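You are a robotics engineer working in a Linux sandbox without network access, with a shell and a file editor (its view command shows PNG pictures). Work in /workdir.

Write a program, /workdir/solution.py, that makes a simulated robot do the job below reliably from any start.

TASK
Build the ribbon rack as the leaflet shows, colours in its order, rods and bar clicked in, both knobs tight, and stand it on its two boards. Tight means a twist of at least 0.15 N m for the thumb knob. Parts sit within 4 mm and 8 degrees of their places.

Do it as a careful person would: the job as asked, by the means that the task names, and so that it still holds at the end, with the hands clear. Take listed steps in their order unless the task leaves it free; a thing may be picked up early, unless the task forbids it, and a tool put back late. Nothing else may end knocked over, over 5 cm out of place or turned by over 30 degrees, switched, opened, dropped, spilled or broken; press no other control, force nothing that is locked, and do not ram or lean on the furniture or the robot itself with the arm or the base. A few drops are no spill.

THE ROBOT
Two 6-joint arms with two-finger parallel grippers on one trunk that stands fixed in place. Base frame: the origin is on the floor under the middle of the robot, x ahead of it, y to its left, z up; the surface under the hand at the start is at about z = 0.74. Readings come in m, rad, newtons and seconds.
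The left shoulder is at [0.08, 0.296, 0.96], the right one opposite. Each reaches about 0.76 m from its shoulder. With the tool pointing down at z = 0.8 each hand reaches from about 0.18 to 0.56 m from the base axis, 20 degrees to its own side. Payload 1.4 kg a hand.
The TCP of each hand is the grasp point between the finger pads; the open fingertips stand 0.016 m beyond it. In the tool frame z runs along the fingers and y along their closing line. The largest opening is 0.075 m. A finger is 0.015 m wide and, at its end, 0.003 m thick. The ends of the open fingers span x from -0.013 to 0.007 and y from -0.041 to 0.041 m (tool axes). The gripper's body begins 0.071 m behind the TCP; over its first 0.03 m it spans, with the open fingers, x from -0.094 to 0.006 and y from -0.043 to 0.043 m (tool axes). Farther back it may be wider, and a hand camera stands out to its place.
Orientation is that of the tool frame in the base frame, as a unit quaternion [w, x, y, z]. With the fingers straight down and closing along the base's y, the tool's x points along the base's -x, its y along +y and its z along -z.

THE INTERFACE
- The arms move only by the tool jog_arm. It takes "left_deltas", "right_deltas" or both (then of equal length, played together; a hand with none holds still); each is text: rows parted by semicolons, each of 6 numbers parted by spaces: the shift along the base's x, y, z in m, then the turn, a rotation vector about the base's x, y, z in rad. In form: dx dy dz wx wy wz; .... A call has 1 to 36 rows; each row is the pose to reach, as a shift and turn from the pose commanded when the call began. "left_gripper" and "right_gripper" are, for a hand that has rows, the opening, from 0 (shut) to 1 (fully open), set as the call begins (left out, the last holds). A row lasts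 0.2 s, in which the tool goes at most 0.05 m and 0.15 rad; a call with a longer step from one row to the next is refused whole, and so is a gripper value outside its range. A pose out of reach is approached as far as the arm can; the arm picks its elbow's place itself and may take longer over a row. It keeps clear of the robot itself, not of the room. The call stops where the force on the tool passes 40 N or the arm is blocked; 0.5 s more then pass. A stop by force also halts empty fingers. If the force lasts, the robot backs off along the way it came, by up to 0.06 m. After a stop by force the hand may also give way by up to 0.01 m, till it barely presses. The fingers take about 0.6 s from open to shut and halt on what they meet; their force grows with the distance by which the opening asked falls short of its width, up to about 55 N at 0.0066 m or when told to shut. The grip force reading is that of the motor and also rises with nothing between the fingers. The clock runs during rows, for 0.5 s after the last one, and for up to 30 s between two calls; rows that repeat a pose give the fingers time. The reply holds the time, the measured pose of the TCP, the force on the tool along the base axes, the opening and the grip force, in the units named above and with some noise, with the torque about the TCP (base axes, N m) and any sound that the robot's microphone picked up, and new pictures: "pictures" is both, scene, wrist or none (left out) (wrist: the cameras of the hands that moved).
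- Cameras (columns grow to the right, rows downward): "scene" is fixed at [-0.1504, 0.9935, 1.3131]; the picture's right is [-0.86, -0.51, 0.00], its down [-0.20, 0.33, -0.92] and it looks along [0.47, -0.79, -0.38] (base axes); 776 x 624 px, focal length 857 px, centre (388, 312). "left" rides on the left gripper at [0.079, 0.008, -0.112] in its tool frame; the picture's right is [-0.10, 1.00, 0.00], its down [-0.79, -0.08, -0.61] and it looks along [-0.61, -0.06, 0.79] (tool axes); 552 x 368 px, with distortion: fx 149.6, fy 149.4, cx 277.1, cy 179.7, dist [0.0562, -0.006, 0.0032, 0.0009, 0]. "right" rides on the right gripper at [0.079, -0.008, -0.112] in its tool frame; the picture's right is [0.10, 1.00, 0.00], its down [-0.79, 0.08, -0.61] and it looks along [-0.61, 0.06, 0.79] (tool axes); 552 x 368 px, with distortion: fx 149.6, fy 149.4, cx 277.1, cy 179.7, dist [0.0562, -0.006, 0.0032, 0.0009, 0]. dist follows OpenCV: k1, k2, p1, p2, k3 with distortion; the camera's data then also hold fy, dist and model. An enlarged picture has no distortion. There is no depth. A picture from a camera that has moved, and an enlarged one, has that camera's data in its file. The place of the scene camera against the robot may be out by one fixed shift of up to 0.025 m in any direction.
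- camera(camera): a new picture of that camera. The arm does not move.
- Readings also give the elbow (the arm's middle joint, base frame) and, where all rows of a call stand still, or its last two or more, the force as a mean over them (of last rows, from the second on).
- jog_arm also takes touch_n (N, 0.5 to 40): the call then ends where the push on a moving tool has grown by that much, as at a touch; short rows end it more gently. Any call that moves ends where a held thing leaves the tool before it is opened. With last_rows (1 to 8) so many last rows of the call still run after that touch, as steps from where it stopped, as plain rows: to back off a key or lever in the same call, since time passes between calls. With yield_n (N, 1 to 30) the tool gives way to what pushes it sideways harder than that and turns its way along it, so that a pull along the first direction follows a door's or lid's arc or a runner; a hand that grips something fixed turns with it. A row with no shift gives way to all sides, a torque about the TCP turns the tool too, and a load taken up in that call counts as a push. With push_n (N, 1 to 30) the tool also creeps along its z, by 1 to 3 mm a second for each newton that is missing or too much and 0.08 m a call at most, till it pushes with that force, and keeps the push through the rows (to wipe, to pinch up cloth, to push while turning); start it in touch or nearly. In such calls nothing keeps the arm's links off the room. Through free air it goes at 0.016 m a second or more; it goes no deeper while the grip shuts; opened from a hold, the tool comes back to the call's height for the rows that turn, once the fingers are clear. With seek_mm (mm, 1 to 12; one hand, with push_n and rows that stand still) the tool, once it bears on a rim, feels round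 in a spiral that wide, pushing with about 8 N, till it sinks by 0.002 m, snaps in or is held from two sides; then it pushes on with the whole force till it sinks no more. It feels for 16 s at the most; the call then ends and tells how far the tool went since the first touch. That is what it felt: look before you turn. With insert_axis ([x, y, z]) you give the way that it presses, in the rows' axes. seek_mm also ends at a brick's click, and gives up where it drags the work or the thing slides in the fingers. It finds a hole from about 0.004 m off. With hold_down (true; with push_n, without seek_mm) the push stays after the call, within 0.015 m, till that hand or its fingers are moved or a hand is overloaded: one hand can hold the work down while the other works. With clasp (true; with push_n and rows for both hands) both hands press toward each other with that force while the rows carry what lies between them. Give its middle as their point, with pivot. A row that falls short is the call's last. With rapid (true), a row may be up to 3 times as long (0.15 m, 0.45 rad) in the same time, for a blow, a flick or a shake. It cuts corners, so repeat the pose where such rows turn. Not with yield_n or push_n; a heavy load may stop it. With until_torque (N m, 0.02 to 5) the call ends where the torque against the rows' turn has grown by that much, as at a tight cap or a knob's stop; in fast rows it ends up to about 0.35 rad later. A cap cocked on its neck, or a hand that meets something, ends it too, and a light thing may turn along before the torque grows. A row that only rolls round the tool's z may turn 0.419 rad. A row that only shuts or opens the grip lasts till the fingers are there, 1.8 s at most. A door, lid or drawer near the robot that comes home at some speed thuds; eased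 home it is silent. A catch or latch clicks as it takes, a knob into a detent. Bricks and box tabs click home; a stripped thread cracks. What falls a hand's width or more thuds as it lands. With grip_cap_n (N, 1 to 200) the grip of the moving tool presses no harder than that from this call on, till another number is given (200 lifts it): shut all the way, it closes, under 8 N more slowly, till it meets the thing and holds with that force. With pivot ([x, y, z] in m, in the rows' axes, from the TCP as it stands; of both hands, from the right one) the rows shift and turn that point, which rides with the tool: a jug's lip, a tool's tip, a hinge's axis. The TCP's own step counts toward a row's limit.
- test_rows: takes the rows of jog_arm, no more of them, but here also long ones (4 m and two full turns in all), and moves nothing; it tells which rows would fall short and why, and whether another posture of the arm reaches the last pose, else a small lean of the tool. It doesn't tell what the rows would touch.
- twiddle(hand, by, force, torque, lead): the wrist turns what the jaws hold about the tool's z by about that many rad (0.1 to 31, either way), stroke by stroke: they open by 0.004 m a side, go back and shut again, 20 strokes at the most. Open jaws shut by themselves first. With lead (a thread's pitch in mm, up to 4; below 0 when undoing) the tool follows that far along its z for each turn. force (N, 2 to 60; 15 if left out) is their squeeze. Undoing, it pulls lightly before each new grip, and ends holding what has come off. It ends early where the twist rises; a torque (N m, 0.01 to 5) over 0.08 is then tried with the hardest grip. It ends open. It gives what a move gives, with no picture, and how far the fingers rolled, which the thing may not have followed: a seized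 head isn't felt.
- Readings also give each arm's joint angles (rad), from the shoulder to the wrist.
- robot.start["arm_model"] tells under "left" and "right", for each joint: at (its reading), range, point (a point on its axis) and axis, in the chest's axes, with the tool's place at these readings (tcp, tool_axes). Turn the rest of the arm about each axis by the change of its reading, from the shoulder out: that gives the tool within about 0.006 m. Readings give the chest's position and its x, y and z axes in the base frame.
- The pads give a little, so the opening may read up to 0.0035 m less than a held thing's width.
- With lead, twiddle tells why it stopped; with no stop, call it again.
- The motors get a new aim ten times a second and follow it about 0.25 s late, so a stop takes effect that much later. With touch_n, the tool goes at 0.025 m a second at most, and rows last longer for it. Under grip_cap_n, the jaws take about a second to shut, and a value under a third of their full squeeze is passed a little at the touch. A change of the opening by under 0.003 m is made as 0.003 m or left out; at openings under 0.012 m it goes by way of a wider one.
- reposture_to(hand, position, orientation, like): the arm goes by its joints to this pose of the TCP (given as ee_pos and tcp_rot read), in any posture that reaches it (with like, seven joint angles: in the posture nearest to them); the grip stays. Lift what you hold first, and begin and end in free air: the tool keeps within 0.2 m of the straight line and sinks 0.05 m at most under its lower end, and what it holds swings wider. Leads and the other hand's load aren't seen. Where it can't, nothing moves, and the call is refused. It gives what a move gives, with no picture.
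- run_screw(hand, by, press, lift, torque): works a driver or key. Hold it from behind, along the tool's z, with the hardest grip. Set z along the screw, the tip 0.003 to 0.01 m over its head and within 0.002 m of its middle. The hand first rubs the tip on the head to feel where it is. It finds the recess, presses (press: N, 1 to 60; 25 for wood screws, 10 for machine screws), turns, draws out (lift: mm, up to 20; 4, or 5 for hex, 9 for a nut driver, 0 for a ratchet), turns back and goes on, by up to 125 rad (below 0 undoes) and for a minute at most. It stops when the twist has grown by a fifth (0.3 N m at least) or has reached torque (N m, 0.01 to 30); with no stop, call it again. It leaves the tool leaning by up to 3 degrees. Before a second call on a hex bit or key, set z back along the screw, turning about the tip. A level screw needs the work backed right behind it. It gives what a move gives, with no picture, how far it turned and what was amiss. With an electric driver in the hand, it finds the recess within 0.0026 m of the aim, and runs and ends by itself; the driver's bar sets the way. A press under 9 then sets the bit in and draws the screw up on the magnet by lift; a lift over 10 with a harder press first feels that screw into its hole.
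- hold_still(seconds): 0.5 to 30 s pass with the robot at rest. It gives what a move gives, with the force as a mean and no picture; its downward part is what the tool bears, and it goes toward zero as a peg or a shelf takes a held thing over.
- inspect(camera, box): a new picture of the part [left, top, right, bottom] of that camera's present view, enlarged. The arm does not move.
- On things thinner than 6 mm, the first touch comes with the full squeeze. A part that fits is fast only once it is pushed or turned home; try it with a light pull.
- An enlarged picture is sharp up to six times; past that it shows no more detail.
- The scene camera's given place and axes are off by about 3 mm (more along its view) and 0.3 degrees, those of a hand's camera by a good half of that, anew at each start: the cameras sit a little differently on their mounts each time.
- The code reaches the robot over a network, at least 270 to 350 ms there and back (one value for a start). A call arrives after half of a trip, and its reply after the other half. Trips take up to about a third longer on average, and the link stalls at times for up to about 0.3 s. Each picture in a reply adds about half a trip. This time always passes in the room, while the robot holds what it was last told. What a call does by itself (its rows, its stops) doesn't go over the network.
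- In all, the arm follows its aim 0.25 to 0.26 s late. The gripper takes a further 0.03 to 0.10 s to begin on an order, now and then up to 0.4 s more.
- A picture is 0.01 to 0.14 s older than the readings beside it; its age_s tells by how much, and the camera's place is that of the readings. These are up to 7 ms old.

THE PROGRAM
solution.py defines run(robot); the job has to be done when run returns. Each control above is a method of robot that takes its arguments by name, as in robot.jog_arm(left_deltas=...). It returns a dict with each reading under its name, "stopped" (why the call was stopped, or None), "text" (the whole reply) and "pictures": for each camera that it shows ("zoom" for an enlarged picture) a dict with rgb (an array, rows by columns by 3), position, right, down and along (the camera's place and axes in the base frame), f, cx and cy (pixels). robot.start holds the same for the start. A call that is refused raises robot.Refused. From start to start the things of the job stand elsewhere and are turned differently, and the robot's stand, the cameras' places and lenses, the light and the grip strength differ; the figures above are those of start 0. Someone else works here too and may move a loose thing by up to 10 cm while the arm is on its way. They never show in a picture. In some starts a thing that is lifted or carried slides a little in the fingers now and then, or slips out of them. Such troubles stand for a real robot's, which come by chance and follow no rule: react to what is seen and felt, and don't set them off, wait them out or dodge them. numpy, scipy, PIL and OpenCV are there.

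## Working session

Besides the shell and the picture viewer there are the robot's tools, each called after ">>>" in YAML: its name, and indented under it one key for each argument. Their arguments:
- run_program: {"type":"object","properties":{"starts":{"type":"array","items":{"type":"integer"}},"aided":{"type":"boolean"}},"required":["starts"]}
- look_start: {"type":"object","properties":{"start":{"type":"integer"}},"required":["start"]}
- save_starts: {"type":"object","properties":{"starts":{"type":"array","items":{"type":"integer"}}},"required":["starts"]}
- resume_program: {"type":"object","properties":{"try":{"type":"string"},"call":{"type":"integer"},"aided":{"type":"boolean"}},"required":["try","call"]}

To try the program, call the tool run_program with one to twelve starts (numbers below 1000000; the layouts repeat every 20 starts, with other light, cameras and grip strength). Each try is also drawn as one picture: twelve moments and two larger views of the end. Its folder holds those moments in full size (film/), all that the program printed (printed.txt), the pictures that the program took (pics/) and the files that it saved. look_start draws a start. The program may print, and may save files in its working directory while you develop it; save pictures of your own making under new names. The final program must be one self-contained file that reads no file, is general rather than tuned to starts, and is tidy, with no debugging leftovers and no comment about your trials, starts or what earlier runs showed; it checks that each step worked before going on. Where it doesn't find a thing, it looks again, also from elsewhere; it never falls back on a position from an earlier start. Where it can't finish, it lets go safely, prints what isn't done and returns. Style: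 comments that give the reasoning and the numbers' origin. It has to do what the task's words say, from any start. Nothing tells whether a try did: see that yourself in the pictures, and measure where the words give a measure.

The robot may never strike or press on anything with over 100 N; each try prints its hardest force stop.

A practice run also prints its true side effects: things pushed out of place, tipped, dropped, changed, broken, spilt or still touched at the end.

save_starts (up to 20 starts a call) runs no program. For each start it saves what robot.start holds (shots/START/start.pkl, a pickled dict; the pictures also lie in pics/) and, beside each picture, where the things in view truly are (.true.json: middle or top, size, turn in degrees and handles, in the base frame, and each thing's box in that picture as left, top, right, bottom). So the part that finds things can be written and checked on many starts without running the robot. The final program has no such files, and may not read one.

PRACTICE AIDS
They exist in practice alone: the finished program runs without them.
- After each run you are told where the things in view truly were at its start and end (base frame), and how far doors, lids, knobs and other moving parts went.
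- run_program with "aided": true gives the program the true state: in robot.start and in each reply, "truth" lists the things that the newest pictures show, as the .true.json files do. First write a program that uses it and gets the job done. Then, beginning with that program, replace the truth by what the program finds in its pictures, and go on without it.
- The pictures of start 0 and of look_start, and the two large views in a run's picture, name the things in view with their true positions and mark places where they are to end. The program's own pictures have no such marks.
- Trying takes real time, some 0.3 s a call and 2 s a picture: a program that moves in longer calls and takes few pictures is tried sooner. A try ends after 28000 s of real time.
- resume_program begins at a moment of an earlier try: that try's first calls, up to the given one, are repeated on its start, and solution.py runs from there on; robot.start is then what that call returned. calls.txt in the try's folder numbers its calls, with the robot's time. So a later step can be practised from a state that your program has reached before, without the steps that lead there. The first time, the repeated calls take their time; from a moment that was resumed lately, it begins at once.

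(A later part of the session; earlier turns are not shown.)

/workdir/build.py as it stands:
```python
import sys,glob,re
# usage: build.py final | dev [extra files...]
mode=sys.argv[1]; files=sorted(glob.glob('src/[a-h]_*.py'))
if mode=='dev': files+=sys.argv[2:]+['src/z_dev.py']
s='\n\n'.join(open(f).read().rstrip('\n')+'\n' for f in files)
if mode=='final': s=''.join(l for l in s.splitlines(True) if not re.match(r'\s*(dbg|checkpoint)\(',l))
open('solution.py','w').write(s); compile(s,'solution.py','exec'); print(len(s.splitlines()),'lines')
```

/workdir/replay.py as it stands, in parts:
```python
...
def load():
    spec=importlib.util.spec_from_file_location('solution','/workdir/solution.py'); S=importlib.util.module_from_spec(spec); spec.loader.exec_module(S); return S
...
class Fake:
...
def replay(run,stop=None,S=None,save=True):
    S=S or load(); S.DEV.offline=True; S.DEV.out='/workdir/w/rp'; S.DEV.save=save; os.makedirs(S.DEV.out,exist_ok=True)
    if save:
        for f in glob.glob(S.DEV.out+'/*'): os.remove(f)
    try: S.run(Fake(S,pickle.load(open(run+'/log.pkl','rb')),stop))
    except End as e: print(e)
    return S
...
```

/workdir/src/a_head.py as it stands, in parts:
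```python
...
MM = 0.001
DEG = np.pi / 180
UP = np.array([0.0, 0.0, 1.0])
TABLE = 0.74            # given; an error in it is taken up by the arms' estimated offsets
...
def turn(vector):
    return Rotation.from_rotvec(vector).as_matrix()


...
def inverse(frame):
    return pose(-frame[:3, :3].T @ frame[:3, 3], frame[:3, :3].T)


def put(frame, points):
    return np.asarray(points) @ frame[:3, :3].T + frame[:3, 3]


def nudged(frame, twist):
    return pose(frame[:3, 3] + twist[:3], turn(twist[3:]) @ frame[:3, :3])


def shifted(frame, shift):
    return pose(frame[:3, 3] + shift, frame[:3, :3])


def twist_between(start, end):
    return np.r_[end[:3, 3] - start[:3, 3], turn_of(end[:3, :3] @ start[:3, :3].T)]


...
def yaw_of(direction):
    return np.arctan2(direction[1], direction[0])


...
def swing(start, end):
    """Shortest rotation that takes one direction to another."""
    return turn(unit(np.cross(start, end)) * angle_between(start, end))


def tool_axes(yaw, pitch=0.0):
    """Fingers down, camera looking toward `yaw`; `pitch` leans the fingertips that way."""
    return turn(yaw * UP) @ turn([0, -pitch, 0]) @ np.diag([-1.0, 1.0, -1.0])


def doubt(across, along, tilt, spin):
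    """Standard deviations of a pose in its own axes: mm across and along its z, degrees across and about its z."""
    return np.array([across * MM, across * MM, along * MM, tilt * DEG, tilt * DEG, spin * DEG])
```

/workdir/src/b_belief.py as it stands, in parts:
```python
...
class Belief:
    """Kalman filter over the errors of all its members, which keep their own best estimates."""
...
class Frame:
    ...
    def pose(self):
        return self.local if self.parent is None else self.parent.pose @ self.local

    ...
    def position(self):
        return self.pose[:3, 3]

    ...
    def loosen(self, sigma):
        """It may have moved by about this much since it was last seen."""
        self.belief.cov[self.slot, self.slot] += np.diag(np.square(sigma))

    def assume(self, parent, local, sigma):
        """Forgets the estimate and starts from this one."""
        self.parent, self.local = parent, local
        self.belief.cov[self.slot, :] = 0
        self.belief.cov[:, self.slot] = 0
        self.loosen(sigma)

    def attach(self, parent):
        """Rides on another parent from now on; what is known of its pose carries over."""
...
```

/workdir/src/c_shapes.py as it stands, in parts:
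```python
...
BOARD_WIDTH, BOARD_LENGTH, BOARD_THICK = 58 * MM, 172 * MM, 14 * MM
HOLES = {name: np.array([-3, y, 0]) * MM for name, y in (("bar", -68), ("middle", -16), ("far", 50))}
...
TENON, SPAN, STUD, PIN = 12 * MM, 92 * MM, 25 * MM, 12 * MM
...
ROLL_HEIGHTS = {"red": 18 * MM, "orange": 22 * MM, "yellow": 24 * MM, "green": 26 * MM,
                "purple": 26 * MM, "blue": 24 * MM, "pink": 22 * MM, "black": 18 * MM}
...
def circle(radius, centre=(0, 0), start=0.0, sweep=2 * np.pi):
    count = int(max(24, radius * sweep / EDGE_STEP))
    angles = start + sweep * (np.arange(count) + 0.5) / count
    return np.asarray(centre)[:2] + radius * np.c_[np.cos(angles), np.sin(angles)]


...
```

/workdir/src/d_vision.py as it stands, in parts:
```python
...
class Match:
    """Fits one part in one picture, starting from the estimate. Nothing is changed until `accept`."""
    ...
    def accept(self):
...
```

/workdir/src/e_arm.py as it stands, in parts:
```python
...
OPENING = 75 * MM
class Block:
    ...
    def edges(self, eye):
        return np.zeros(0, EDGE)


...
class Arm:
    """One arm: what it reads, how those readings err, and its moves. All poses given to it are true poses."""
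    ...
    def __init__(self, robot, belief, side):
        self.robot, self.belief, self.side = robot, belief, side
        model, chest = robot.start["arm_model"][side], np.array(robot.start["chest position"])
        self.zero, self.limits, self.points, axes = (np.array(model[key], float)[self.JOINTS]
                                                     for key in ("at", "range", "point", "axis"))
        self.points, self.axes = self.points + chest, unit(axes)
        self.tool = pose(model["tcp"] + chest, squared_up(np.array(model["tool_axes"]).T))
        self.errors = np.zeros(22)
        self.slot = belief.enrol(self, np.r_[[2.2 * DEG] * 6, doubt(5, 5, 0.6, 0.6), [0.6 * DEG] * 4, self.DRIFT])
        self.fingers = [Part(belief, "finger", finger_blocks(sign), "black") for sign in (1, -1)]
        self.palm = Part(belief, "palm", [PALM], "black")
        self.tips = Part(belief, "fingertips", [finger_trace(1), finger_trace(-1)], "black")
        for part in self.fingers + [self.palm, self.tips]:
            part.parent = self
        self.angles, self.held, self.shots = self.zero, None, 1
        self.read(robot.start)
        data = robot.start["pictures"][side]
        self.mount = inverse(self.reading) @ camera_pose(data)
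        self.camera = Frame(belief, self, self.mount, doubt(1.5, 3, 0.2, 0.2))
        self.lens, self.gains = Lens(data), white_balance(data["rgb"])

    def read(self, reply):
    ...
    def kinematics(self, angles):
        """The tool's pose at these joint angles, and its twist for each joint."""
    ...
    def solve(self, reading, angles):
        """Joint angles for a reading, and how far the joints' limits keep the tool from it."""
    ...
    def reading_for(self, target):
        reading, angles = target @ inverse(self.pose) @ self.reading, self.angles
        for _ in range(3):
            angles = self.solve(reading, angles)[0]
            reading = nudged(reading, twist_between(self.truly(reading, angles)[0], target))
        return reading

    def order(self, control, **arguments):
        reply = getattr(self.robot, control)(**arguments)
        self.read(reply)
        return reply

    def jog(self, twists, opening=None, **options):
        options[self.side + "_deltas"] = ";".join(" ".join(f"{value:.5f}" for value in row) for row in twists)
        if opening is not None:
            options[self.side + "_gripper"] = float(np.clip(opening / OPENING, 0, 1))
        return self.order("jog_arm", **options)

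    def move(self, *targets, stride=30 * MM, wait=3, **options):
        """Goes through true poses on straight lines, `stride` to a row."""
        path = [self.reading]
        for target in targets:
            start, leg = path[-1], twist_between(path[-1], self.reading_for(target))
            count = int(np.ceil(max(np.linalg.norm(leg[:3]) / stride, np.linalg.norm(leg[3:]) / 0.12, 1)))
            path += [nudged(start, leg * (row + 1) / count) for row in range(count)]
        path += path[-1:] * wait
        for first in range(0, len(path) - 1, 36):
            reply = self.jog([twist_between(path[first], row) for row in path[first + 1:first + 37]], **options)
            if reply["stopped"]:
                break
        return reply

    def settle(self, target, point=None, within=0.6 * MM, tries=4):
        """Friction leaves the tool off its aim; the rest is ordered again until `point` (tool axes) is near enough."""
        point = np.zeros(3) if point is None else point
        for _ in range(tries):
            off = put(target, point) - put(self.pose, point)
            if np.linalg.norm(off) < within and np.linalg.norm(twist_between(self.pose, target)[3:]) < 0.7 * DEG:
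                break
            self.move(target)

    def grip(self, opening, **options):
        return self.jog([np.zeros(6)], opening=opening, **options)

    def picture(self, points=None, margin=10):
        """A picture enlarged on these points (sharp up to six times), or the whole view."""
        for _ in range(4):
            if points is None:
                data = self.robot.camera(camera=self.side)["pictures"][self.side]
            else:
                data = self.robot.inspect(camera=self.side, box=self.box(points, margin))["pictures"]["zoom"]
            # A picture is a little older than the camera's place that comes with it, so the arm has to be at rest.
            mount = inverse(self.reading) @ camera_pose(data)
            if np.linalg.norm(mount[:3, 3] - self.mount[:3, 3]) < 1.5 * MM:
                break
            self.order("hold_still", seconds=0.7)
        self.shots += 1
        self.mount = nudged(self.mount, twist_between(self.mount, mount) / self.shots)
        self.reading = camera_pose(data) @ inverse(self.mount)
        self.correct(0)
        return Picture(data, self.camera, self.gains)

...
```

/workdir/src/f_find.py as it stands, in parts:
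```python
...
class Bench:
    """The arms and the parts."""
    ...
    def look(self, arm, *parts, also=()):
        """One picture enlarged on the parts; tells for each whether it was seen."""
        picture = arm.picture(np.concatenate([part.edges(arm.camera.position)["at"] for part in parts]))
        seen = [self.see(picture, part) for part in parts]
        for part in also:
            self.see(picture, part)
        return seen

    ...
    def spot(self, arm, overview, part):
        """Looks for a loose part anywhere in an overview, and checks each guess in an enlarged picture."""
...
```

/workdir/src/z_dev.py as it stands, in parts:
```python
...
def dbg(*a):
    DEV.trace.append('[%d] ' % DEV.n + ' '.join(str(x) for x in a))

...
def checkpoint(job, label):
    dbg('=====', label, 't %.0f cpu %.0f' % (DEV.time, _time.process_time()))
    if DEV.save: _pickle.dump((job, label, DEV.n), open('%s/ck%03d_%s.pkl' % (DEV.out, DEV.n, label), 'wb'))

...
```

```bash
cd /workdir && cat > w/kp.py <<'EOF'
import sys; sys.path.insert(0,'/workdir')
import replay,pickle,numpy as np
S=replay.load()
log=pickle.load(open('runs/011_start14/log.pkl','rb')); l0=pickle.load(open('runs/010_start14/log.pkl','rb'))
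arm=S.Arm(replay.Fake(S,l0),S.Belief(),'right')
def go(log,first,last,off):
    arm.read(log[first-off][2]); cmd=arm.reading.copy(); X=[];Y=[]
    for i in range(first+1,last+1):
        n,kw,r=log[i-off]; cmd=S.nudged(cmd,np.array(kw['right_deltas'].split(';')[-1].split(),float)); arm.read(r)
        qc=arm.solve(cmd,arm.angles)[0]; qm=arm.solve(arm.reading,arm.angles)[0]; J=arm.kinematics(qm)[1]
        tau=J.T@np.r_[r['right_mean force'] if 'right_mean force' in r else arm.force,arm.torque]; X.append(qm-qc); Y.append(tau); print(i,(qm-qc)*1e3,tau,arm.torque)
    X=np.array(X);Y=np.array(Y); print('kp',[np.polyfit(X[:,j],Y[:,j],1)[0].round(1) for j in range(6)])
go(log,115,124,55)
print(log[115-55][2]['stopped']); print([ (i+55,l[2]['stopped']) for i,l in enumerate(log) if i and l[2]['stopped']][0])
EOF
python w/kp.py
```

```text
116 [ -0.33 -11.53   1.01   1.6    0.94  -1.41] [-0.11 -0.49 -0.05  0.17  0.05 -0.05] [ 0.01 -0.01  0.03]
117 [ -2.21 -17.92  -7.58  13.05  -1.92  -4.66] [-0.02 -1.08 -0.05  0.5   0.   -0.05] [-0.04  0.08  0.02]
118 [ -3.63 -24.37 -16.59  24.99  -4.66  -7.55] [ 0.13 -2.7  -1.29  0.18 -0.02 -0.02] [-0.11  0.13  0.  ]
119 [ -1.66 -32.78 -21.73  32.84  -1.75  -4.31] [ 0.23 -3.59 -1.85  0.1  -0.01 -0.07] [-0.16  0.15  0.05]
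120 [ -1.38 -40.55 -25.1   33.12   3.69  -1.48] [ 0.09 -3.81 -1.73  0.29 -0.   -0.06] [-0.11  0.18  0.03]
121 [ -1.39 -49.97 -27.69  31.96   4.4   -4.52] [-0.02 -4.4  -2.01  0.29  0.1   0.  ] [-0.14  0.13 -0.06]
122 [ -0.22 -59.68 -28.7   26.13   8.16  -5.36] [-0.1  -5.08 -2.3   0.31  0.08 -0.06] [-0.07  0.14  0.01]
123 [ -1.62 -69.36 -30.26  20.45   6.87  -5.71] [ 0.16 -5.11 -2.31  0.35  0.   -0.07] [-0.13  0.17  0.03]
124 [ -2.55 -78.25 -32.61  12.99   6.36  -8.12] [-0.27 -6.14 -2.85  0.26  0.15 -0.06] [-0.03  0.11  0.  ]
kp [np.float64(-30.5), np.float64(77.6), np.float64(84.1), np.float64(-1.6), np.float64(8.3), np.float64(-1.4)]
stopped in row 6 (right hand): the force on the tool changed by as much as was asked; the commanded pose now lies on the row's line, as far along as the tool got
(83, 'stopped in row 1 (right hand): the force on the tool passed its limit at 40 N (the readings are from after the stop); the commanded pose is now the measured one')
```

```bash
cd /workdir && cat > w/fr.py <<'EOF'
import sys; sys.path.insert(0,'/workdir')
import replay,pickle,numpy as np
S=replay.load(); np.set_printoptions(formatter={'float':lambda v:'%5.1f'%v})
import matplotlib; matplotlib.use('Agg')
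EOF
cat > w/fr.py <<'EOF'
import sys; sys.path.insert(0,'/workdir')
import replay,pickle,numpy as np,cv2
S=replay.load(); np.set_printoptions(formatter={'float':lambda v:'%5.1f'%v})
im=np.full((900,1500,3),255,np.uint8)
for row,(run,a,b) in enumerate((('009_start4',32,105),('009_start14',32,105),('010_start14',0,45))):
    log=pickle.load(open(f'runs/{run}/log.pkl','rb')); arm=S.Arm(replay.Fake(S,log),S.Belief(),'right')
    if a: arm.read(log[a][2])
    cmd=arm.reading.copy(); D=[]; qc0=qm0=arm.solve(cmd,arm.angles)[0]
    for n,kw,r in log[a+1:b+1]:
        if n!='jog_arm' or 'right_deltas' not in kw: continue
        cmd=S.nudged(cmd,np.array(kw['right_deltas'].split(';')[-1].split(),float)); arm.read(r)
        qc=arm.solve(cmd,arm.angles)[0]; qm=arm.solve(arm.reading,arm.angles)[0]
        D.append(np.r_[qc-qm0,qm-qc,qc-qc0]*1e3); qc0,qm0=qc,qm
    D=np.array(D)
    for j in range(6):
        ox,oy=125+250*j,150+300*row; cv2.line(im,(ox-120,oy),(ox+120,oy),(0,0,0)); cv2.line(im,(ox,oy-140),(ox,oy+140),(0,0,0))
        for k in (-10,-5,5,10): cv2.line(im,(ox-3,oy+k*10),(ox+3,oy+k*10),(0,0,0))
        for d in D: cv2.circle(im,(int(ox+np.clip(d[12+j],-29,29)*4),int(oy-10*d[6+j])),3,(0,0,255),-1)
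cv2.imwrite('w/m.png',im)
EOF
python w/fr.py
```

```text
(no output)
```

View /workdir/w/m.png

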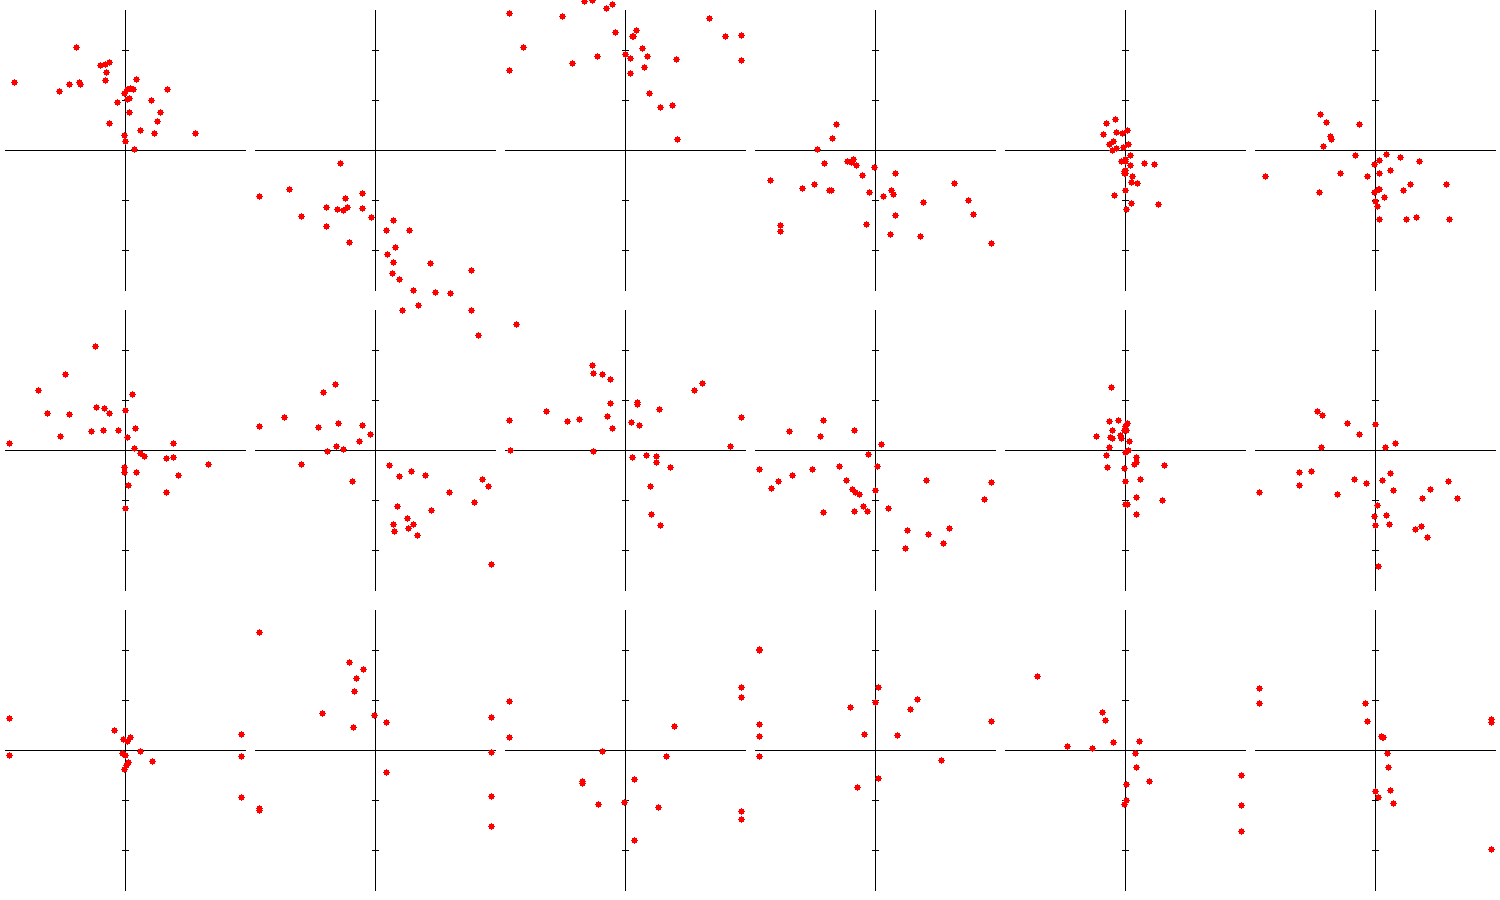

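```bash
cd /workdir && cat > w/t4.py <<'EOF'
def run(robot):
    arm = Arm(robot, Belief(), 'right'); rng = np.random.default_rng(0)
    arm.move(pose([.36, -.1, .93], tool_axes(.4, .3)), wait=8); home = cmd = arm.reading.copy()
    for name in ('direct', 'slow', 'd1', 'd2', 'd3'):
        E = []
        for i in range(12):
            T = nudged(home, np.r_[rng.normal(size=3) * 5 * MM, rng.normal(size=3) * .005]); d = twist_between(cmd, T)
            J = arm.kinematics(arm.angles)[1]; u = J @ (np.array([.6, 1, -1, .8, .8, .8]) * MM)
            if name == 'direct': rows = [d] * 4
            if name == 'slow': rows = [d * (k + 1) / 10 for k in range(10)] + [d] * 3
            if name == 'd1': rows = [d] * 2 + [d + u * a * (-1) ** k for k, a in enumerate(np.linspace(16, 2, 14))] + [d] * 3
            if name == 'd2': rows = [d] * 2 + [d + u * a * (-1) ** k for k, a in enumerate(np.linspace(11, 2, 12)) for _ in range(2)] + [d] * 3
            if name == 'd3': rows = [d] * 2 + [d + u * a * (-1) ** k for k, a in enumerate(np.linspace(10, 3, 8))] + [d] * 3
            arm.jog(rows); cmd = T; E.append(twist_between(T, arm.reading))
        print(name, np.mean(E, 0) * 1e3, np.std(E, 0) * 1e3)
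EOF
python build.py dev w/t4.py
```

```text
1036 lines
```

>>> run_program:
  starts: [4]
  aided: true

```text
start 4: the program ran to its end; ended at 241 s after 61 calls; force stops 0; side effects: none; picture: runs/012_start4/film.png
truly, at the start (base frame, m): rack end board middle [0.466, 0.024, 0.747], turned -104.0 degrees; closing board middle [0.364, -0.123, 0.751], turned -96.0 degrees; ribbon roll middle [0.346, 0.18, 0.753], turned -87.0 degrees; ribbon roll middle [0.505, 0.273, 0.755], turned -87.0 degrees; ribbon roll middle [0.26, 0.259, 0.756], turned -87.0 degrees; ribbon roll middle [0.428, 0.184, 0.757], turned -87.0 degrees; ribbon roll middle [0.342, 0.264, 0.757], turned -87.0 degrees; ribbon roll middle [0.264, 0.175, 0.756], turned -87.0 degrees; ribbon roll middle [0.423, 0.268, 0.755], turned -87.0 degrees; ribbon roll middle [0.51, 0.189, 0.753], turned -87.0 degrees; reel rod middle [0.506, -0.175, 0.81], turned -96.0 degrees; thumb knob middle [0.358, -0.264, 0.747], turned 175.0 degrees; reel rod middle [0.5, -0.229, 0.81], turned -96.0 degrees; thumb knob middle [0.551, -0.317, 0.747], turned -179.0 degrees; guide bar middle [0.511, -0.12, 0.804], turned -96.0 degrees; reel tray middle [0.385, 0.224, 0.745], turned -87.0 degrees
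truly, at the end (base frame, m): rack end board middle [0.466, 0.024, 0.747], turned -104.0 degrees; closing board middle [0.364, -0.123, 0.751], turned -96.0 degrees; ribbon roll middle [0.346, 0.18, 0.753], turned -87.0 degrees; ribbon roll middle [0.505, 0.273, 0.755], turned -87.0 degrees; ribbon roll middle [0.26, 0.259, 0.756], turned -87.0 degrees; ribbon roll middle [0.428, 0.184, 0.757], turned -87.0 degrees; ribbon roll middle [0.342, 0.264, 0.757], turned -87.0 degrees; ribbon roll middle [0.264, 0.175, 0.756], turned -87.0 degrees; ribbon roll middle [0.423, 0.268, 0.755], turned -87.0 degrees; ribbon roll middle [0.51, 0.189, 0.753], turned -87.0 degrees; reel rod middle [0.506, -0.175, 0.81], turned -96.0 degrees; thumb knob middle [0.358, -0.264, 0.747], turned 175.0 degrees; reel rod middle [0.5, -0.229, 0.81], turned -96.0 degrees; thumb knob middle [0.551, -0.317, 0.747], turned -179.0 degrees; guide bar middle [0.511, -0.12, 0.804], turned -96.0 degrees; rod tray middle [0.394, -0.164, 0.749], turned -96.0 degrees
direct [ 1.88  0.34  1.11  1.53 -1.73 -6.74] [1.03 0.84 1.59 2.95 4.98 2.79]
slow [ 2.94 -0.12  1.46  0.06 -1.86 -5.77] [0.65 0.86 0.99 2.67 4.99 3.23]
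d1 [ 2.53 -0.11  1.58  1.54 -1.74 -6.05] [0.34 0.43 0.42 1.62 1.3  2.05]
d2 [ 2.38 -0.09  1.66  1.51 -4.1  -4.9 ] [0.33 0.45 0.38 2.25 1.75 1.89]
d3 [ 2.28 -0.    1.43 -0.51 -1.5  -6.57] [0.25 0.22 0.34 1.81 1.31 1.27]
calls 61 pics 1 cpu 1
```

```bash
cd /workdir && python - <<'EOF'
s=open('src/e_arm.py').read()
a=s.index("    def order("); b=s.index("    def picture(")
s=s[:a]+'''    def order(self, control, **arguments):
        reply = getattr(self.robot, control)(**arguments)
        self.read(reply)
        if reply["stopped"] or control == "twiddle":
            self.command, self.droop = self.reading, np.zeros(6)
        return reply

    def jog(self, commands, opening=None, **options):
        """Plays commanded poses, one to a row. The reply's text is that of all the calls this takes."""
        if opening is not None:
            options[self.side + "_gripper"] = float(np.clip(opening / OPENING, 0, 1))
        text = ""
        for first in range(0, len(commands), 36):
            rows = commands[first:first + 36]
            options[self.side + "_deltas"] = ";".join(
                " ".join(f"{value:.5f}" for value in twist_between(self.command, row)) for row in rows)
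            self.command = rows[-1]
            reply = self.order("jog_arm", **options)
            text += reply["text"]
            if reply["stopped"]:
                break
        return {**reply, "text": text}

    def route(self, commands, stride):
        """Rows on straight lines from the present command through these, `stride` to a row."""
        rows = [self.command]
        for command in commands:
            start, leg = rows[-1], twist_between(rows[-1], command)
            count = int(np.ceil(max(np.linalg.norm(leg[:3]) / stride, np.linalg.norm(leg[3:]) / 0.12, 1)))
            rows += [nudged(start, leg * (row + 1) / count) for row in range(count)]
        return rows[1:]

    def wobble(self, rows, sizes):
        """Rows with a to and fro of all joints (sizes in mrad) laid over them. Dry friction holds a joint up to
        7 mrad off its aim; a wobble that dies away leaves it within about one."""
        shake = self.kinematics(self.solve(rows[-1], self.angles)[0])[1] @ np.array([0.6, 1, -1, 0.8, 0.8, 0.8]) / 1000
        return [nudged(row, shake * size * (-1) ** count) for count, (row, size) in enumerate(zip(rows, sizes))]

    def command_for(self, target):
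        return nudged(self.reading_for(target), self.droop)

    def move(self, *targets, stride=30 * MM, exact=False, **options):
        """Goes through true poses. An exact move is for free air only."""
        rows = self.route([self.command_for(target) for target in targets], stride)
        end = rows[-1:]
        if exact:
            rows += end * 2 + self.wobble(end * 8, np.linspace(10, 3, 8))
        reply = self.jog(rows + end * 3, **options)
        if exact and not reply["stopped"]:
            self.droop = twist_between(self.reading, self.command)
        return reply

    def settle(self, target, within=0.6 * MM, **options):
        """Exact moves until the tool is near enough."""
        for _ in range(3):
            reply = self.move(target, exact=True, **options)
            if reply["stopped"] or np.linalg.norm(twist_between(self.pose, target)[:3]) < within:
                break
        return reply

    def creep(self, target, **options):
        """A slow move that wobbles all the way, so that it keeps to its line and finds a chamfer."""
        rows = self.route([self.command_for(target)], 2 * MM)
        rows = self.wobble(rows + rows[-1:] * 6, [8] * len(rows) + [8, 7, 6, 5, 4, 3]) + rows[-1:] * 2
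        return self.jog(rows, **options)

    def press(self, force, point=None):
        """Pushes with a force on what the tool touches; no force lets off. The joints are springs, so this is done by
        aiming each of them as far beyond its place as its share of the load needs. Aiming the tool straight into the
        work would also push sideways, by about a third."""
        arm = np.zeros(3) if point is None else point - self.pose[:3, 3]
        torques = self.by_error[:, self.ZEROS].T @ np.r_[force, np.cross(arm, force)]
        beyond = self.kinematics(self.angles + torques / self.STIFFNESS)[0] @ inverse(self.kinematics(self.angles)[0])
        rows = self.route([nudged(beyond @ self.reading, self.droop)], 4 * MM)
        return self.jog(rows + rows[-1:] * 3)

    def grip(self, opening, **options):
        return self.jog([self.command], opening, **options)

'''+s[b:]
s=s.replace("        data = robot.start[\"pictures\"][side]\n","        self.command, self.droop = self.reading, np.zeros(6)\n        data = robot.start[\"pictures\"][side]\n")
s=s.replace("    PLAY = ","    STIFFNESS = np.array([80, 80, 80, 10, 10, 10])      # N m per rad, from the force read against the lag\n    PLAY = ")
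open('src/e_arm.py','w').write(s)
EOF
cat > w/t5.py <<'EOF'
def survey(b):
    for arm, y in ((b.left, .22), (b.right, -.22)):
        arm.move(pose([.3, y, .99], tool_axes(0, 12 * DEG)))
        m = Match(arm.picture(arm.tips.edges(0*UP)["at"]), arm.tips, [])
        if m.quality > .5: m.accept()
    o = b.left.picture()
    for part in [b.base, *b.rolls.values()]: b.spot(b.left, o, part)
    o = b.right.picture()
    b.look(b.right, b.base)
    for part in [b.lid, *b.rods, b.bar, *b.knobs]: b.spot(b.right, o, part)
    b.rods.sort(key=lambda r: -r.position[1])

def up(T, z): return shifted(T, z * UP)
def at(T, z): return shifted(T, (z - T[2, 3]) * UP)
def park(b, arm): arm.move(at(arm.pose, max(arm.pose[2, 3], .93)), pose([.3, .25 if arm is b.left else -.28, .97], tool_axes(0, 12 * DEG)), opening=OPENING)
def hand_for(arm, part, goal): return goal @ inverse(part.local)
def aim_axis(part, point, axis, want):
    axes = swing(want @ part.local[:3, 2], axis) @ want
    return pose(point - axes @ part.local[:3, 3], axes)

def pick(b, arm, part, G, opening, back, lift=.03, **kw):
    arm.move(at(arm.pose, max(arm.pose[2, 3], .93)), at(shifted(G(), back), .93), opening=opening); b.look(arm, part)
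    arm.move(shifted(G(), back), exact=True); b.look(arm, part)
    arm.move(G(), exact=True); b.look(arm, part); arm.settle(G())
    arm.grip(0, **kw); part.attach(arm); part.loosen(doubt(1, .5, 1, 1))
    arm.move(up(arm.pose, lift), stride=8 * MM, exact=True); b.look(arm, part)

def board_grip(part, y, pitch): return lambda: pose(put(part.pose, [0, y, 20.5 * MM]), tool_axes(yaw_of(part.pose[:3, 1]), pitch * DEG))

def place_base(b):
    arm = b.right
    pick(b, arm, b.base, board_grip(b.base, 0, 10), OPENING, .045 * UP)
    T = hand_for(arm, b.base, pose([.35, -.03, TABLE], turn(-90 * DEG * UP)))
    arm.move(up(T, .02), exact=True); arm.creep(up(T, -.001)); arm.press(np.zeros(3)); arm.grip(OPENING)
    b.base.attach(None); p = b.base.pose; b.base.assume(None, pose([*p[:2, 3], TABLE], turn(yaw_of(p[:3, 0]) * UP)), doubt(3, .3, .1, 2))
    arm.move(up(arm.pose, .07)); b.look(arm, b.base)

def put_rod(b, rod, hole):
    arm = b.right
    pick(b, arm, rod, lambda: pose(rod.position + 67 * MM * UP, tool_axes(0, 22 * DEG)), 30 * MM, [-.035, 0, .01])
    target = lambda gap: aim_axis(rod, put(b.base.pose, HOLES[hole] + [0, 0, BOARD_THICK + TENON + gap]), b.base.axis, tool_axes(30 * DEG, 22 * DEG))
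    arm.move(shifted(arm.pose, [-.04, 0, .02]), shifted(target(40 * MM), [0, -.05, 0]), target(20 * MM), exact=True)
    b.look(arm, b.base, rod)
    arm.settle(target(4 * MM)); b.look(arm, b.base, rod); arm.settle(target(4 * MM))
    def depth(): dbg('depth', (put(inverse(b.base.pose), rod.position) - HOLES[hole] - BOARD_THICK * UP) * 1e3)
    arm.creep(target(-13 * MM)); depth()
    for f in (10, 16, 22, 28):
        r = arm.press(-f * UP); depth()
        if 'snap' in r['text'] or r['stopped']: break
    arm.press(0 * UP); depth()
    arm.grip(30 * MM); arm.move(up(arm.pose, .07), stride=15 * MM)
    rod.assume(b.base, pose(HOLES[hole] + BOARD_THICK * UP), doubt(.1, .2, .3, 0)); b.base.loosen(doubt(2, 0, 0, 2))
    b.look(arm, b.base, rod)

STACKS = {'far': ['purple', 'blue', 'pink', 'black'], 'middle': ['red', 'orange', 'yellow', 'green']}
def put_roll(b, colour):
    arm, roll = b.left, b.rolls[colour]
    hole = next(h for h in STACKS if colour in STACKS[h]); rod = b.rods[hole == 'far']
    level = sum(ROLL_HEIGHTS[c] for c in STACKS[hole][:STACKS[hole].index(colour)])
    R = tool_axes(0, 18 * DEG)
    pick(b, arm, roll, lambda: pose(roll.position + 13 * MM * UP - R @ [-2 * MM, 0, 8 * MM], R), 68 * MM, .04 * UP, lift=.04)
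    target = lambda z: aim_axis(roll, put(rod.pose, z * UP), rod.axis, tool_axes(-20 * DEG, 18 * DEG))
    top = SPAN + STUD
    arm.move(at(arm.pose, .915), target(top + .015), exact=True); b.look(arm, b.base, roll, rod)
    arm.settle(target(top + .003))
    arm.creep(target(max(level + .002, .042))); dbg('roll at', put(inverse(rod.pose), roll.position) * 1e3)
    arm.press(0 * UP); arm.grip(64 * MM)
    roll.assume(rod, pose(level * UP), doubt(.7, .5, .5, 0)); b.base.loosen(doubt(1, 0, 0, 1))
    arm.move(at(arm.pose, .91)); b.look(arm, b.base, roll)

def put_lid(b):
    arm = b.right
    pick(b, arm, b.lid, board_grip(b.lid, -.005, 10), OPENING, .045 * UP)
    target = lambda z: hand_for(arm, b.lid, up(b.base.pose, BOARD_THICK + SPAN + z))
    arm.move(at(arm.pose, .915), target(STUD + .02), exact=True); b.look(arm, b.base, b.lid, b.bar)
    arm.settle(target(STUD + .003)); b.look(arm, b.base, b.lid, b.bar); arm.settle(target(STUD + .003))
    arm.creep(target(-.001)); dbg('lid at', put(inverse(b.base.pose), b.lid.position) * 1e3)
    arm.press(-6 * UP); dbg('lid at', put(inverse(b.base.pose), b.lid.position) * 1e3)
    arm.press(0 * UP); arm.grip(OPENING)
    b.lid.assume(b.base, pose((BOARD_THICK + SPAN) * UP), doubt(.5, 1, .5, .5)); b.base.loosen(doubt(1, 0, 0, 1))
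    arm.move(up(arm.pose, .07)); b.look(arm, b.base, b.lid)

def run(robot):
    b = Bench(robot); survey(b)
    place_base(b)
    for rod, hole in ((b.bar, 'bar'), (b.rods[0], 'middle'), (b.rods[1], 'far')):
        checkpoint(b, hole); put_rod(b, rod, hole)
    park(b, b.right)
    for pair in zip(*STACKS.values()):
        for colour in pair: checkpoint(b, colour); put_roll(b, colour)
    park(b, b.left); checkpoint(b, 'lid'); put_lid(b); checkpoint(b, 'knobs')
EOF
python build.py dev w/t5.py
```

```text
1156 lines
```

>>> run_program:
  starts: [14]
  aided: true

```text
start 14: the program ran to its end; ended at 793 s after 314 calls; force stops 0; side effects: none; picture: runs/013_start14/film.png
truly, at the start (base frame, m): rack end board middle [0.343, 0.007, 0.747], turned -67.0 degrees; closing board middle [0.307, -0.209, 0.751], turned -88.0 degrees; ribbon roll middle [0.311, 0.169, 0.753], turned -90.0 degrees; ribbon roll middle [0.475, 0.252, 0.755], turned -90.0 degrees; ribbon roll middle [0.229, 0.253, 0.756], turned -90.0 degrees; ribbon roll middle [0.393, 0.168, 0.757], turned -90.0 degrees; ribbon roll middle [0.311, 0.253, 0.757], turned -90.0 degrees; ribbon roll middle [0.229, 0.169, 0.756], turned -90.0 degrees; ribbon roll middle [0.393, 0.252, 0.755], turned -90.0 degrees; ribbon roll middle [0.475, 0.168, 0.753], turned -90.0 degrees; reel rod middle [0.454, -0.242, 0.81], turned -88.0 degrees; thumb knob middle [0.289, -0.419, 0.747], turned -146.0 degrees; reel rod middle [0.455, -0.297, 0.81], turned -88.0 degrees; thumb knob middle [0.514, -0.342, 0.747], turned -72.0 degrees; guide bar middle [0.452, -0.187, 0.804], turned -88.0 degrees; reel tray middle [0.352, 0.211, 0.745], turned -90.0 degrees
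truly, at the end (base frame, m): rack end board middle [0.366, -0.096, 0.747], turned -80.0 degrees; closing board middle [0.323, -0.066, 0.788], turned -71.0 degrees; ribbon roll middle [0.278, 0.219, 0.753], turned -93.0 degrees; ribbon roll middle [0.321, -0.035, 0.751], turned -111.0 degrees; ribbon roll middle [0.229, 0.253, 0.756], turned -90.0 degrees; ribbon roll middle [0.315, -0.028, 0.775], turned -109.0 degrees; ribbon roll middle [0.414, -0.084, 0.767], turned -100.0 degrees; ribbon roll middle [0.229, 0.169, 0.756], turned -90.0 degrees; ribbon roll middle [0.38, -0.005, 0.765], turned -152.0 degrees; ribbon roll middle [0.408, -0.031, 0.766], turned -142.0 degrees; reel rod middle [0.35, -0.095, 0.807], turned -45.0 degrees; thumb knob middle [0.289, -0.419, 0.747], turned -146.0 degrees; reel rod middle [0.415, -0.084, 0.807], turned -43.0 degrees; thumb knob middle [0.514, -0.342, 0.747], turned -72.0 degrees; guide bar middle [0.298, -0.104, 0.8], turned -48.0 degrees; reel tray middle [0.352, 0.211, 0.745], turned -90.0 degrees
calls 314 pics 104 cpu 13
```

```bash
cd /workdir && ls && wc -l src/*.py w/t5.py && cat w/t5.py
```

```text
build.py
dv.py
mont.py
old
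pics
replay.py
runs
shots
solution.py
src
start0
w
  107 src/a_head.py
   87 src/b_belief.py
  159 src/c_shapes.py
  259 src/d_vision.py
  251 src/e_arm.py
   97 src/f_find.py
   97 src/z_dev.py
   91 w/t5.py
 1148 total
def survey(b):
    for arm, y in ((b.left, .22), (b.right, -.22)):
        arm.move(pose([.3, y, .99], tool_axes(0, 12 * DEG)))
        m = Match(arm.picture(arm.tips.edges(0*UP)["at"]), arm.tips, [])
        if m.quality > .5: m.accept()
    o = b.left.picture()
    for part in [b.base, *b.rolls.values()]: b.spot(b.left, o, part)
    o = b.right.picture()
    b.look(b.right, b.base)
    for part in [b.lid, *b.rods, b.bar, *b.knobs]: b.spot(b.right, o, part)
    b.rods.sort(key=lambda r: -r.position[1])

def up(T, z): return shifted(T, z * UP)
def at(T, z): return shifted(T, (z - T[2, 3]) * UP)
def park(b, arm): arm.move(at(arm.pose, max(arm.pose[2, 3], .93)), pose([.3, .25 if arm is b.left else -.28, .97], tool_axes(0, 12 * DEG)), opening=OPENING)
def hand_for(arm, part, goal): return goal @ inverse(part.local)
def aim_axis(part, point, axis, want):
    axes = swing(want @ part.local[:3, 2], axis) @ want
    return pose(point - axes @ part.local[:3, 3], axes)

def pick(b, arm, part, G, opening, back, lift=.03, **kw):
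    arm.move(at(arm.pose, max(arm.pose[2, 3], .93)), at(shifted(G(), back), .93), opening=opening); b.look(arm, part)
    arm.move(shifted(G(), back), exact=True); b.look(arm, part)
    arm.move(G(), exact=True); b.look(arm, part); arm.settle(G())
    arm.grip(0, **kw); part.attach(arm); part.loosen(doubt(1, .5, 1, 1))
    arm.move(up(arm.pose, lift), stride=8 * MM, exact=True); b.look(arm, part)

def board_grip(part, y, pitch): return lambda: pose(put(part.pose, [0, y, 20.5 * MM]), tool_axes(yaw_of(part.pose[:3, 1]), pitch * DEG))

def place_base(b):
    arm = b.right
    pick(b, arm, b.base, board_grip(b.base, 0, 10), OPENING, .045 * UP)
    T = hand_for(arm, b.base, pose([.35, -.03, TABLE], turn(-90 * DEG * UP)))
    arm.move(up(T, .02), exact=True); arm.creep(up(T, -.001)); arm.press(np.zeros(3)); arm.grip(OPENING)
    b.base.attach(None); p = b.base.pose; b.base.assume(None, pose([*p[:2, 3], TABLE], turn(yaw_of(p[:3, 0]) * UP)), doubt(3, .3, .1, 2))
    arm.move(up(arm.pose, .07)); b.look(arm, b.base)

def put_rod(b, rod, hole):
    arm = b.right
    pick(b, arm, rod, lambda: pose(rod.position + 67 * MM * UP, tool_axes(0, 22 * DEG)), 30 * MM, [-.035, 0, .01])
    target = lambda gap: aim_axis(rod, put(b.base.pose, HOLES[hole] + [0, 0, BOARD_THICK + TENON + gap]), b.base.axis, tool_axes(30 * DEG, 22 * DEG))
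    arm.move(shifted(arm.pose, [-.04, 0, .02]), shifted(target(40 * MM), [0, -.05, 0]), target(20 * MM), exact=True)
    b.look(arm, b.base, rod)
    arm.settle(target(4 * MM)); b.look(arm, b.base, rod); arm.settle(target(4 * MM))
    def depth(): dbg('depth', (put(inverse(b.base.pose), rod.position) - HOLES[hole] - BOARD_THICK * UP) * 1e3)
    arm.creep(target(-13 * MM)); depth()
    for f in (10, 16, 22, 28):
        r = arm.press(-f * UP); depth()
        if 'snap' in r['text'] or r['stopped']: break
    arm.press(0 * UP); depth()
    arm.grip(30 * MM); arm.move(up(arm.pose, .07), stride=15 * MM)
    rod.assume(b.base, pose(HOLES[hole] + BOARD_THICK * UP), doubt(.1, .2, .3, 0)); b.base.loosen(doubt(2, 0, 0, 2))
    b.look(arm, b.base, rod)

STACKS = {'far': ['purple', 'blue', 'pink', 'black'], 'middle': ['red', 'orange', 'yellow', 'green']}
def put_roll(b, colour):
    arm, roll = b.left, b.rolls[colour]
    hole = next(h for h in STACKS if colour in STACKS[h]); rod = b.rods[hole == 'far']
    level = sum(ROLL_HEIGHTS[c] for c in STACKS[hole][:STACKS[hole].index(colour)])
    R = tool_axes(0, 18 * DEG)
    pick(b, arm, roll, lambda: pose(roll.position + 13 * MM * UP - R @ [-2 * MM, 0, 8 * MM], R), 68 * MM, .04 * UP, lift=.04)
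    target = lambda z: aim_axis(roll, put(rod.pose, z * UP), rod.axis, tool_axes(-20 * DEG, 18 * DEG))
    top = SPAN + STUD
    arm.move(at(arm.pose, .915), target(top + .015), exact=True); b.look(arm, b.base, roll, rod)
    arm.settle(target(top + .003))
    arm.creep(target(max(level + .002, .042))); dbg('roll at', put(inverse(rod.pose), roll.position) * 1e3)
    arm.press(0 * UP); arm.grip(64 * MM)
    roll.assume(rod, pose(level * UP), doubt(.7, .5, .5, 0)); b.base.loosen(doubt(1, 0, 0, 1))
    arm.move(at(arm.pose, .91)); b.look(arm, b.base, roll)

def put_lid(b):
    arm = b.right
    pick(b, arm, b.lid, board_grip(b.lid, -.005, 10), OPENING, .045 * UP)
    target = lambda z: hand_for(arm, b.lid, up(b.base.pose, BOARD_THICK + SPAN + z))
    arm.move(at(arm.pose, .915), target(STUD + .02), exact=True); b.look(arm, b.base, b.lid, b.bar)
    arm.settle(target(STUD + .003)); b.look(arm, b.base, b.lid, b.bar); arm.settle(target(STUD + .003))
    arm.creep(target(-.001)); dbg('lid at', put(inverse(b.base.pose), b.lid.position) * 1e3)
    arm.press(-6 * UP); dbg('lid at', put(inverse(b.base.pose), b.lid.position) * 1e3)
    arm.press(0 * UP); arm.grip(OPENING)
    b.lid.assume(b.base, pose((BOARD_THICK + SPAN) * UP), doubt(.5, 1, .5, .5)); b.base.loosen(doubt(1, 0, 0, 1))
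    arm.move(up(arm.pose, .07)); b.look(arm, b.base, b.lid)

def run(robot):
    b = Bench(robot); survey(b)
    place_base(b)
    for rod, hole in ((b.bar, 'bar'), (b.rods[0], 'middle'), (b.rods[1], 'far')):
        checkpoint(b, hole); put_rod(b, rod, hole)
    park(b, b.right)
    for pair in zip(*STACKS.values()):
        for colour in pair: checkpoint(b, colour); put_roll(b, colour)
    park(b, b.left); checkpoint(b, 'lid'); put_lid(b); checkpoint(b, 'knobs')
```

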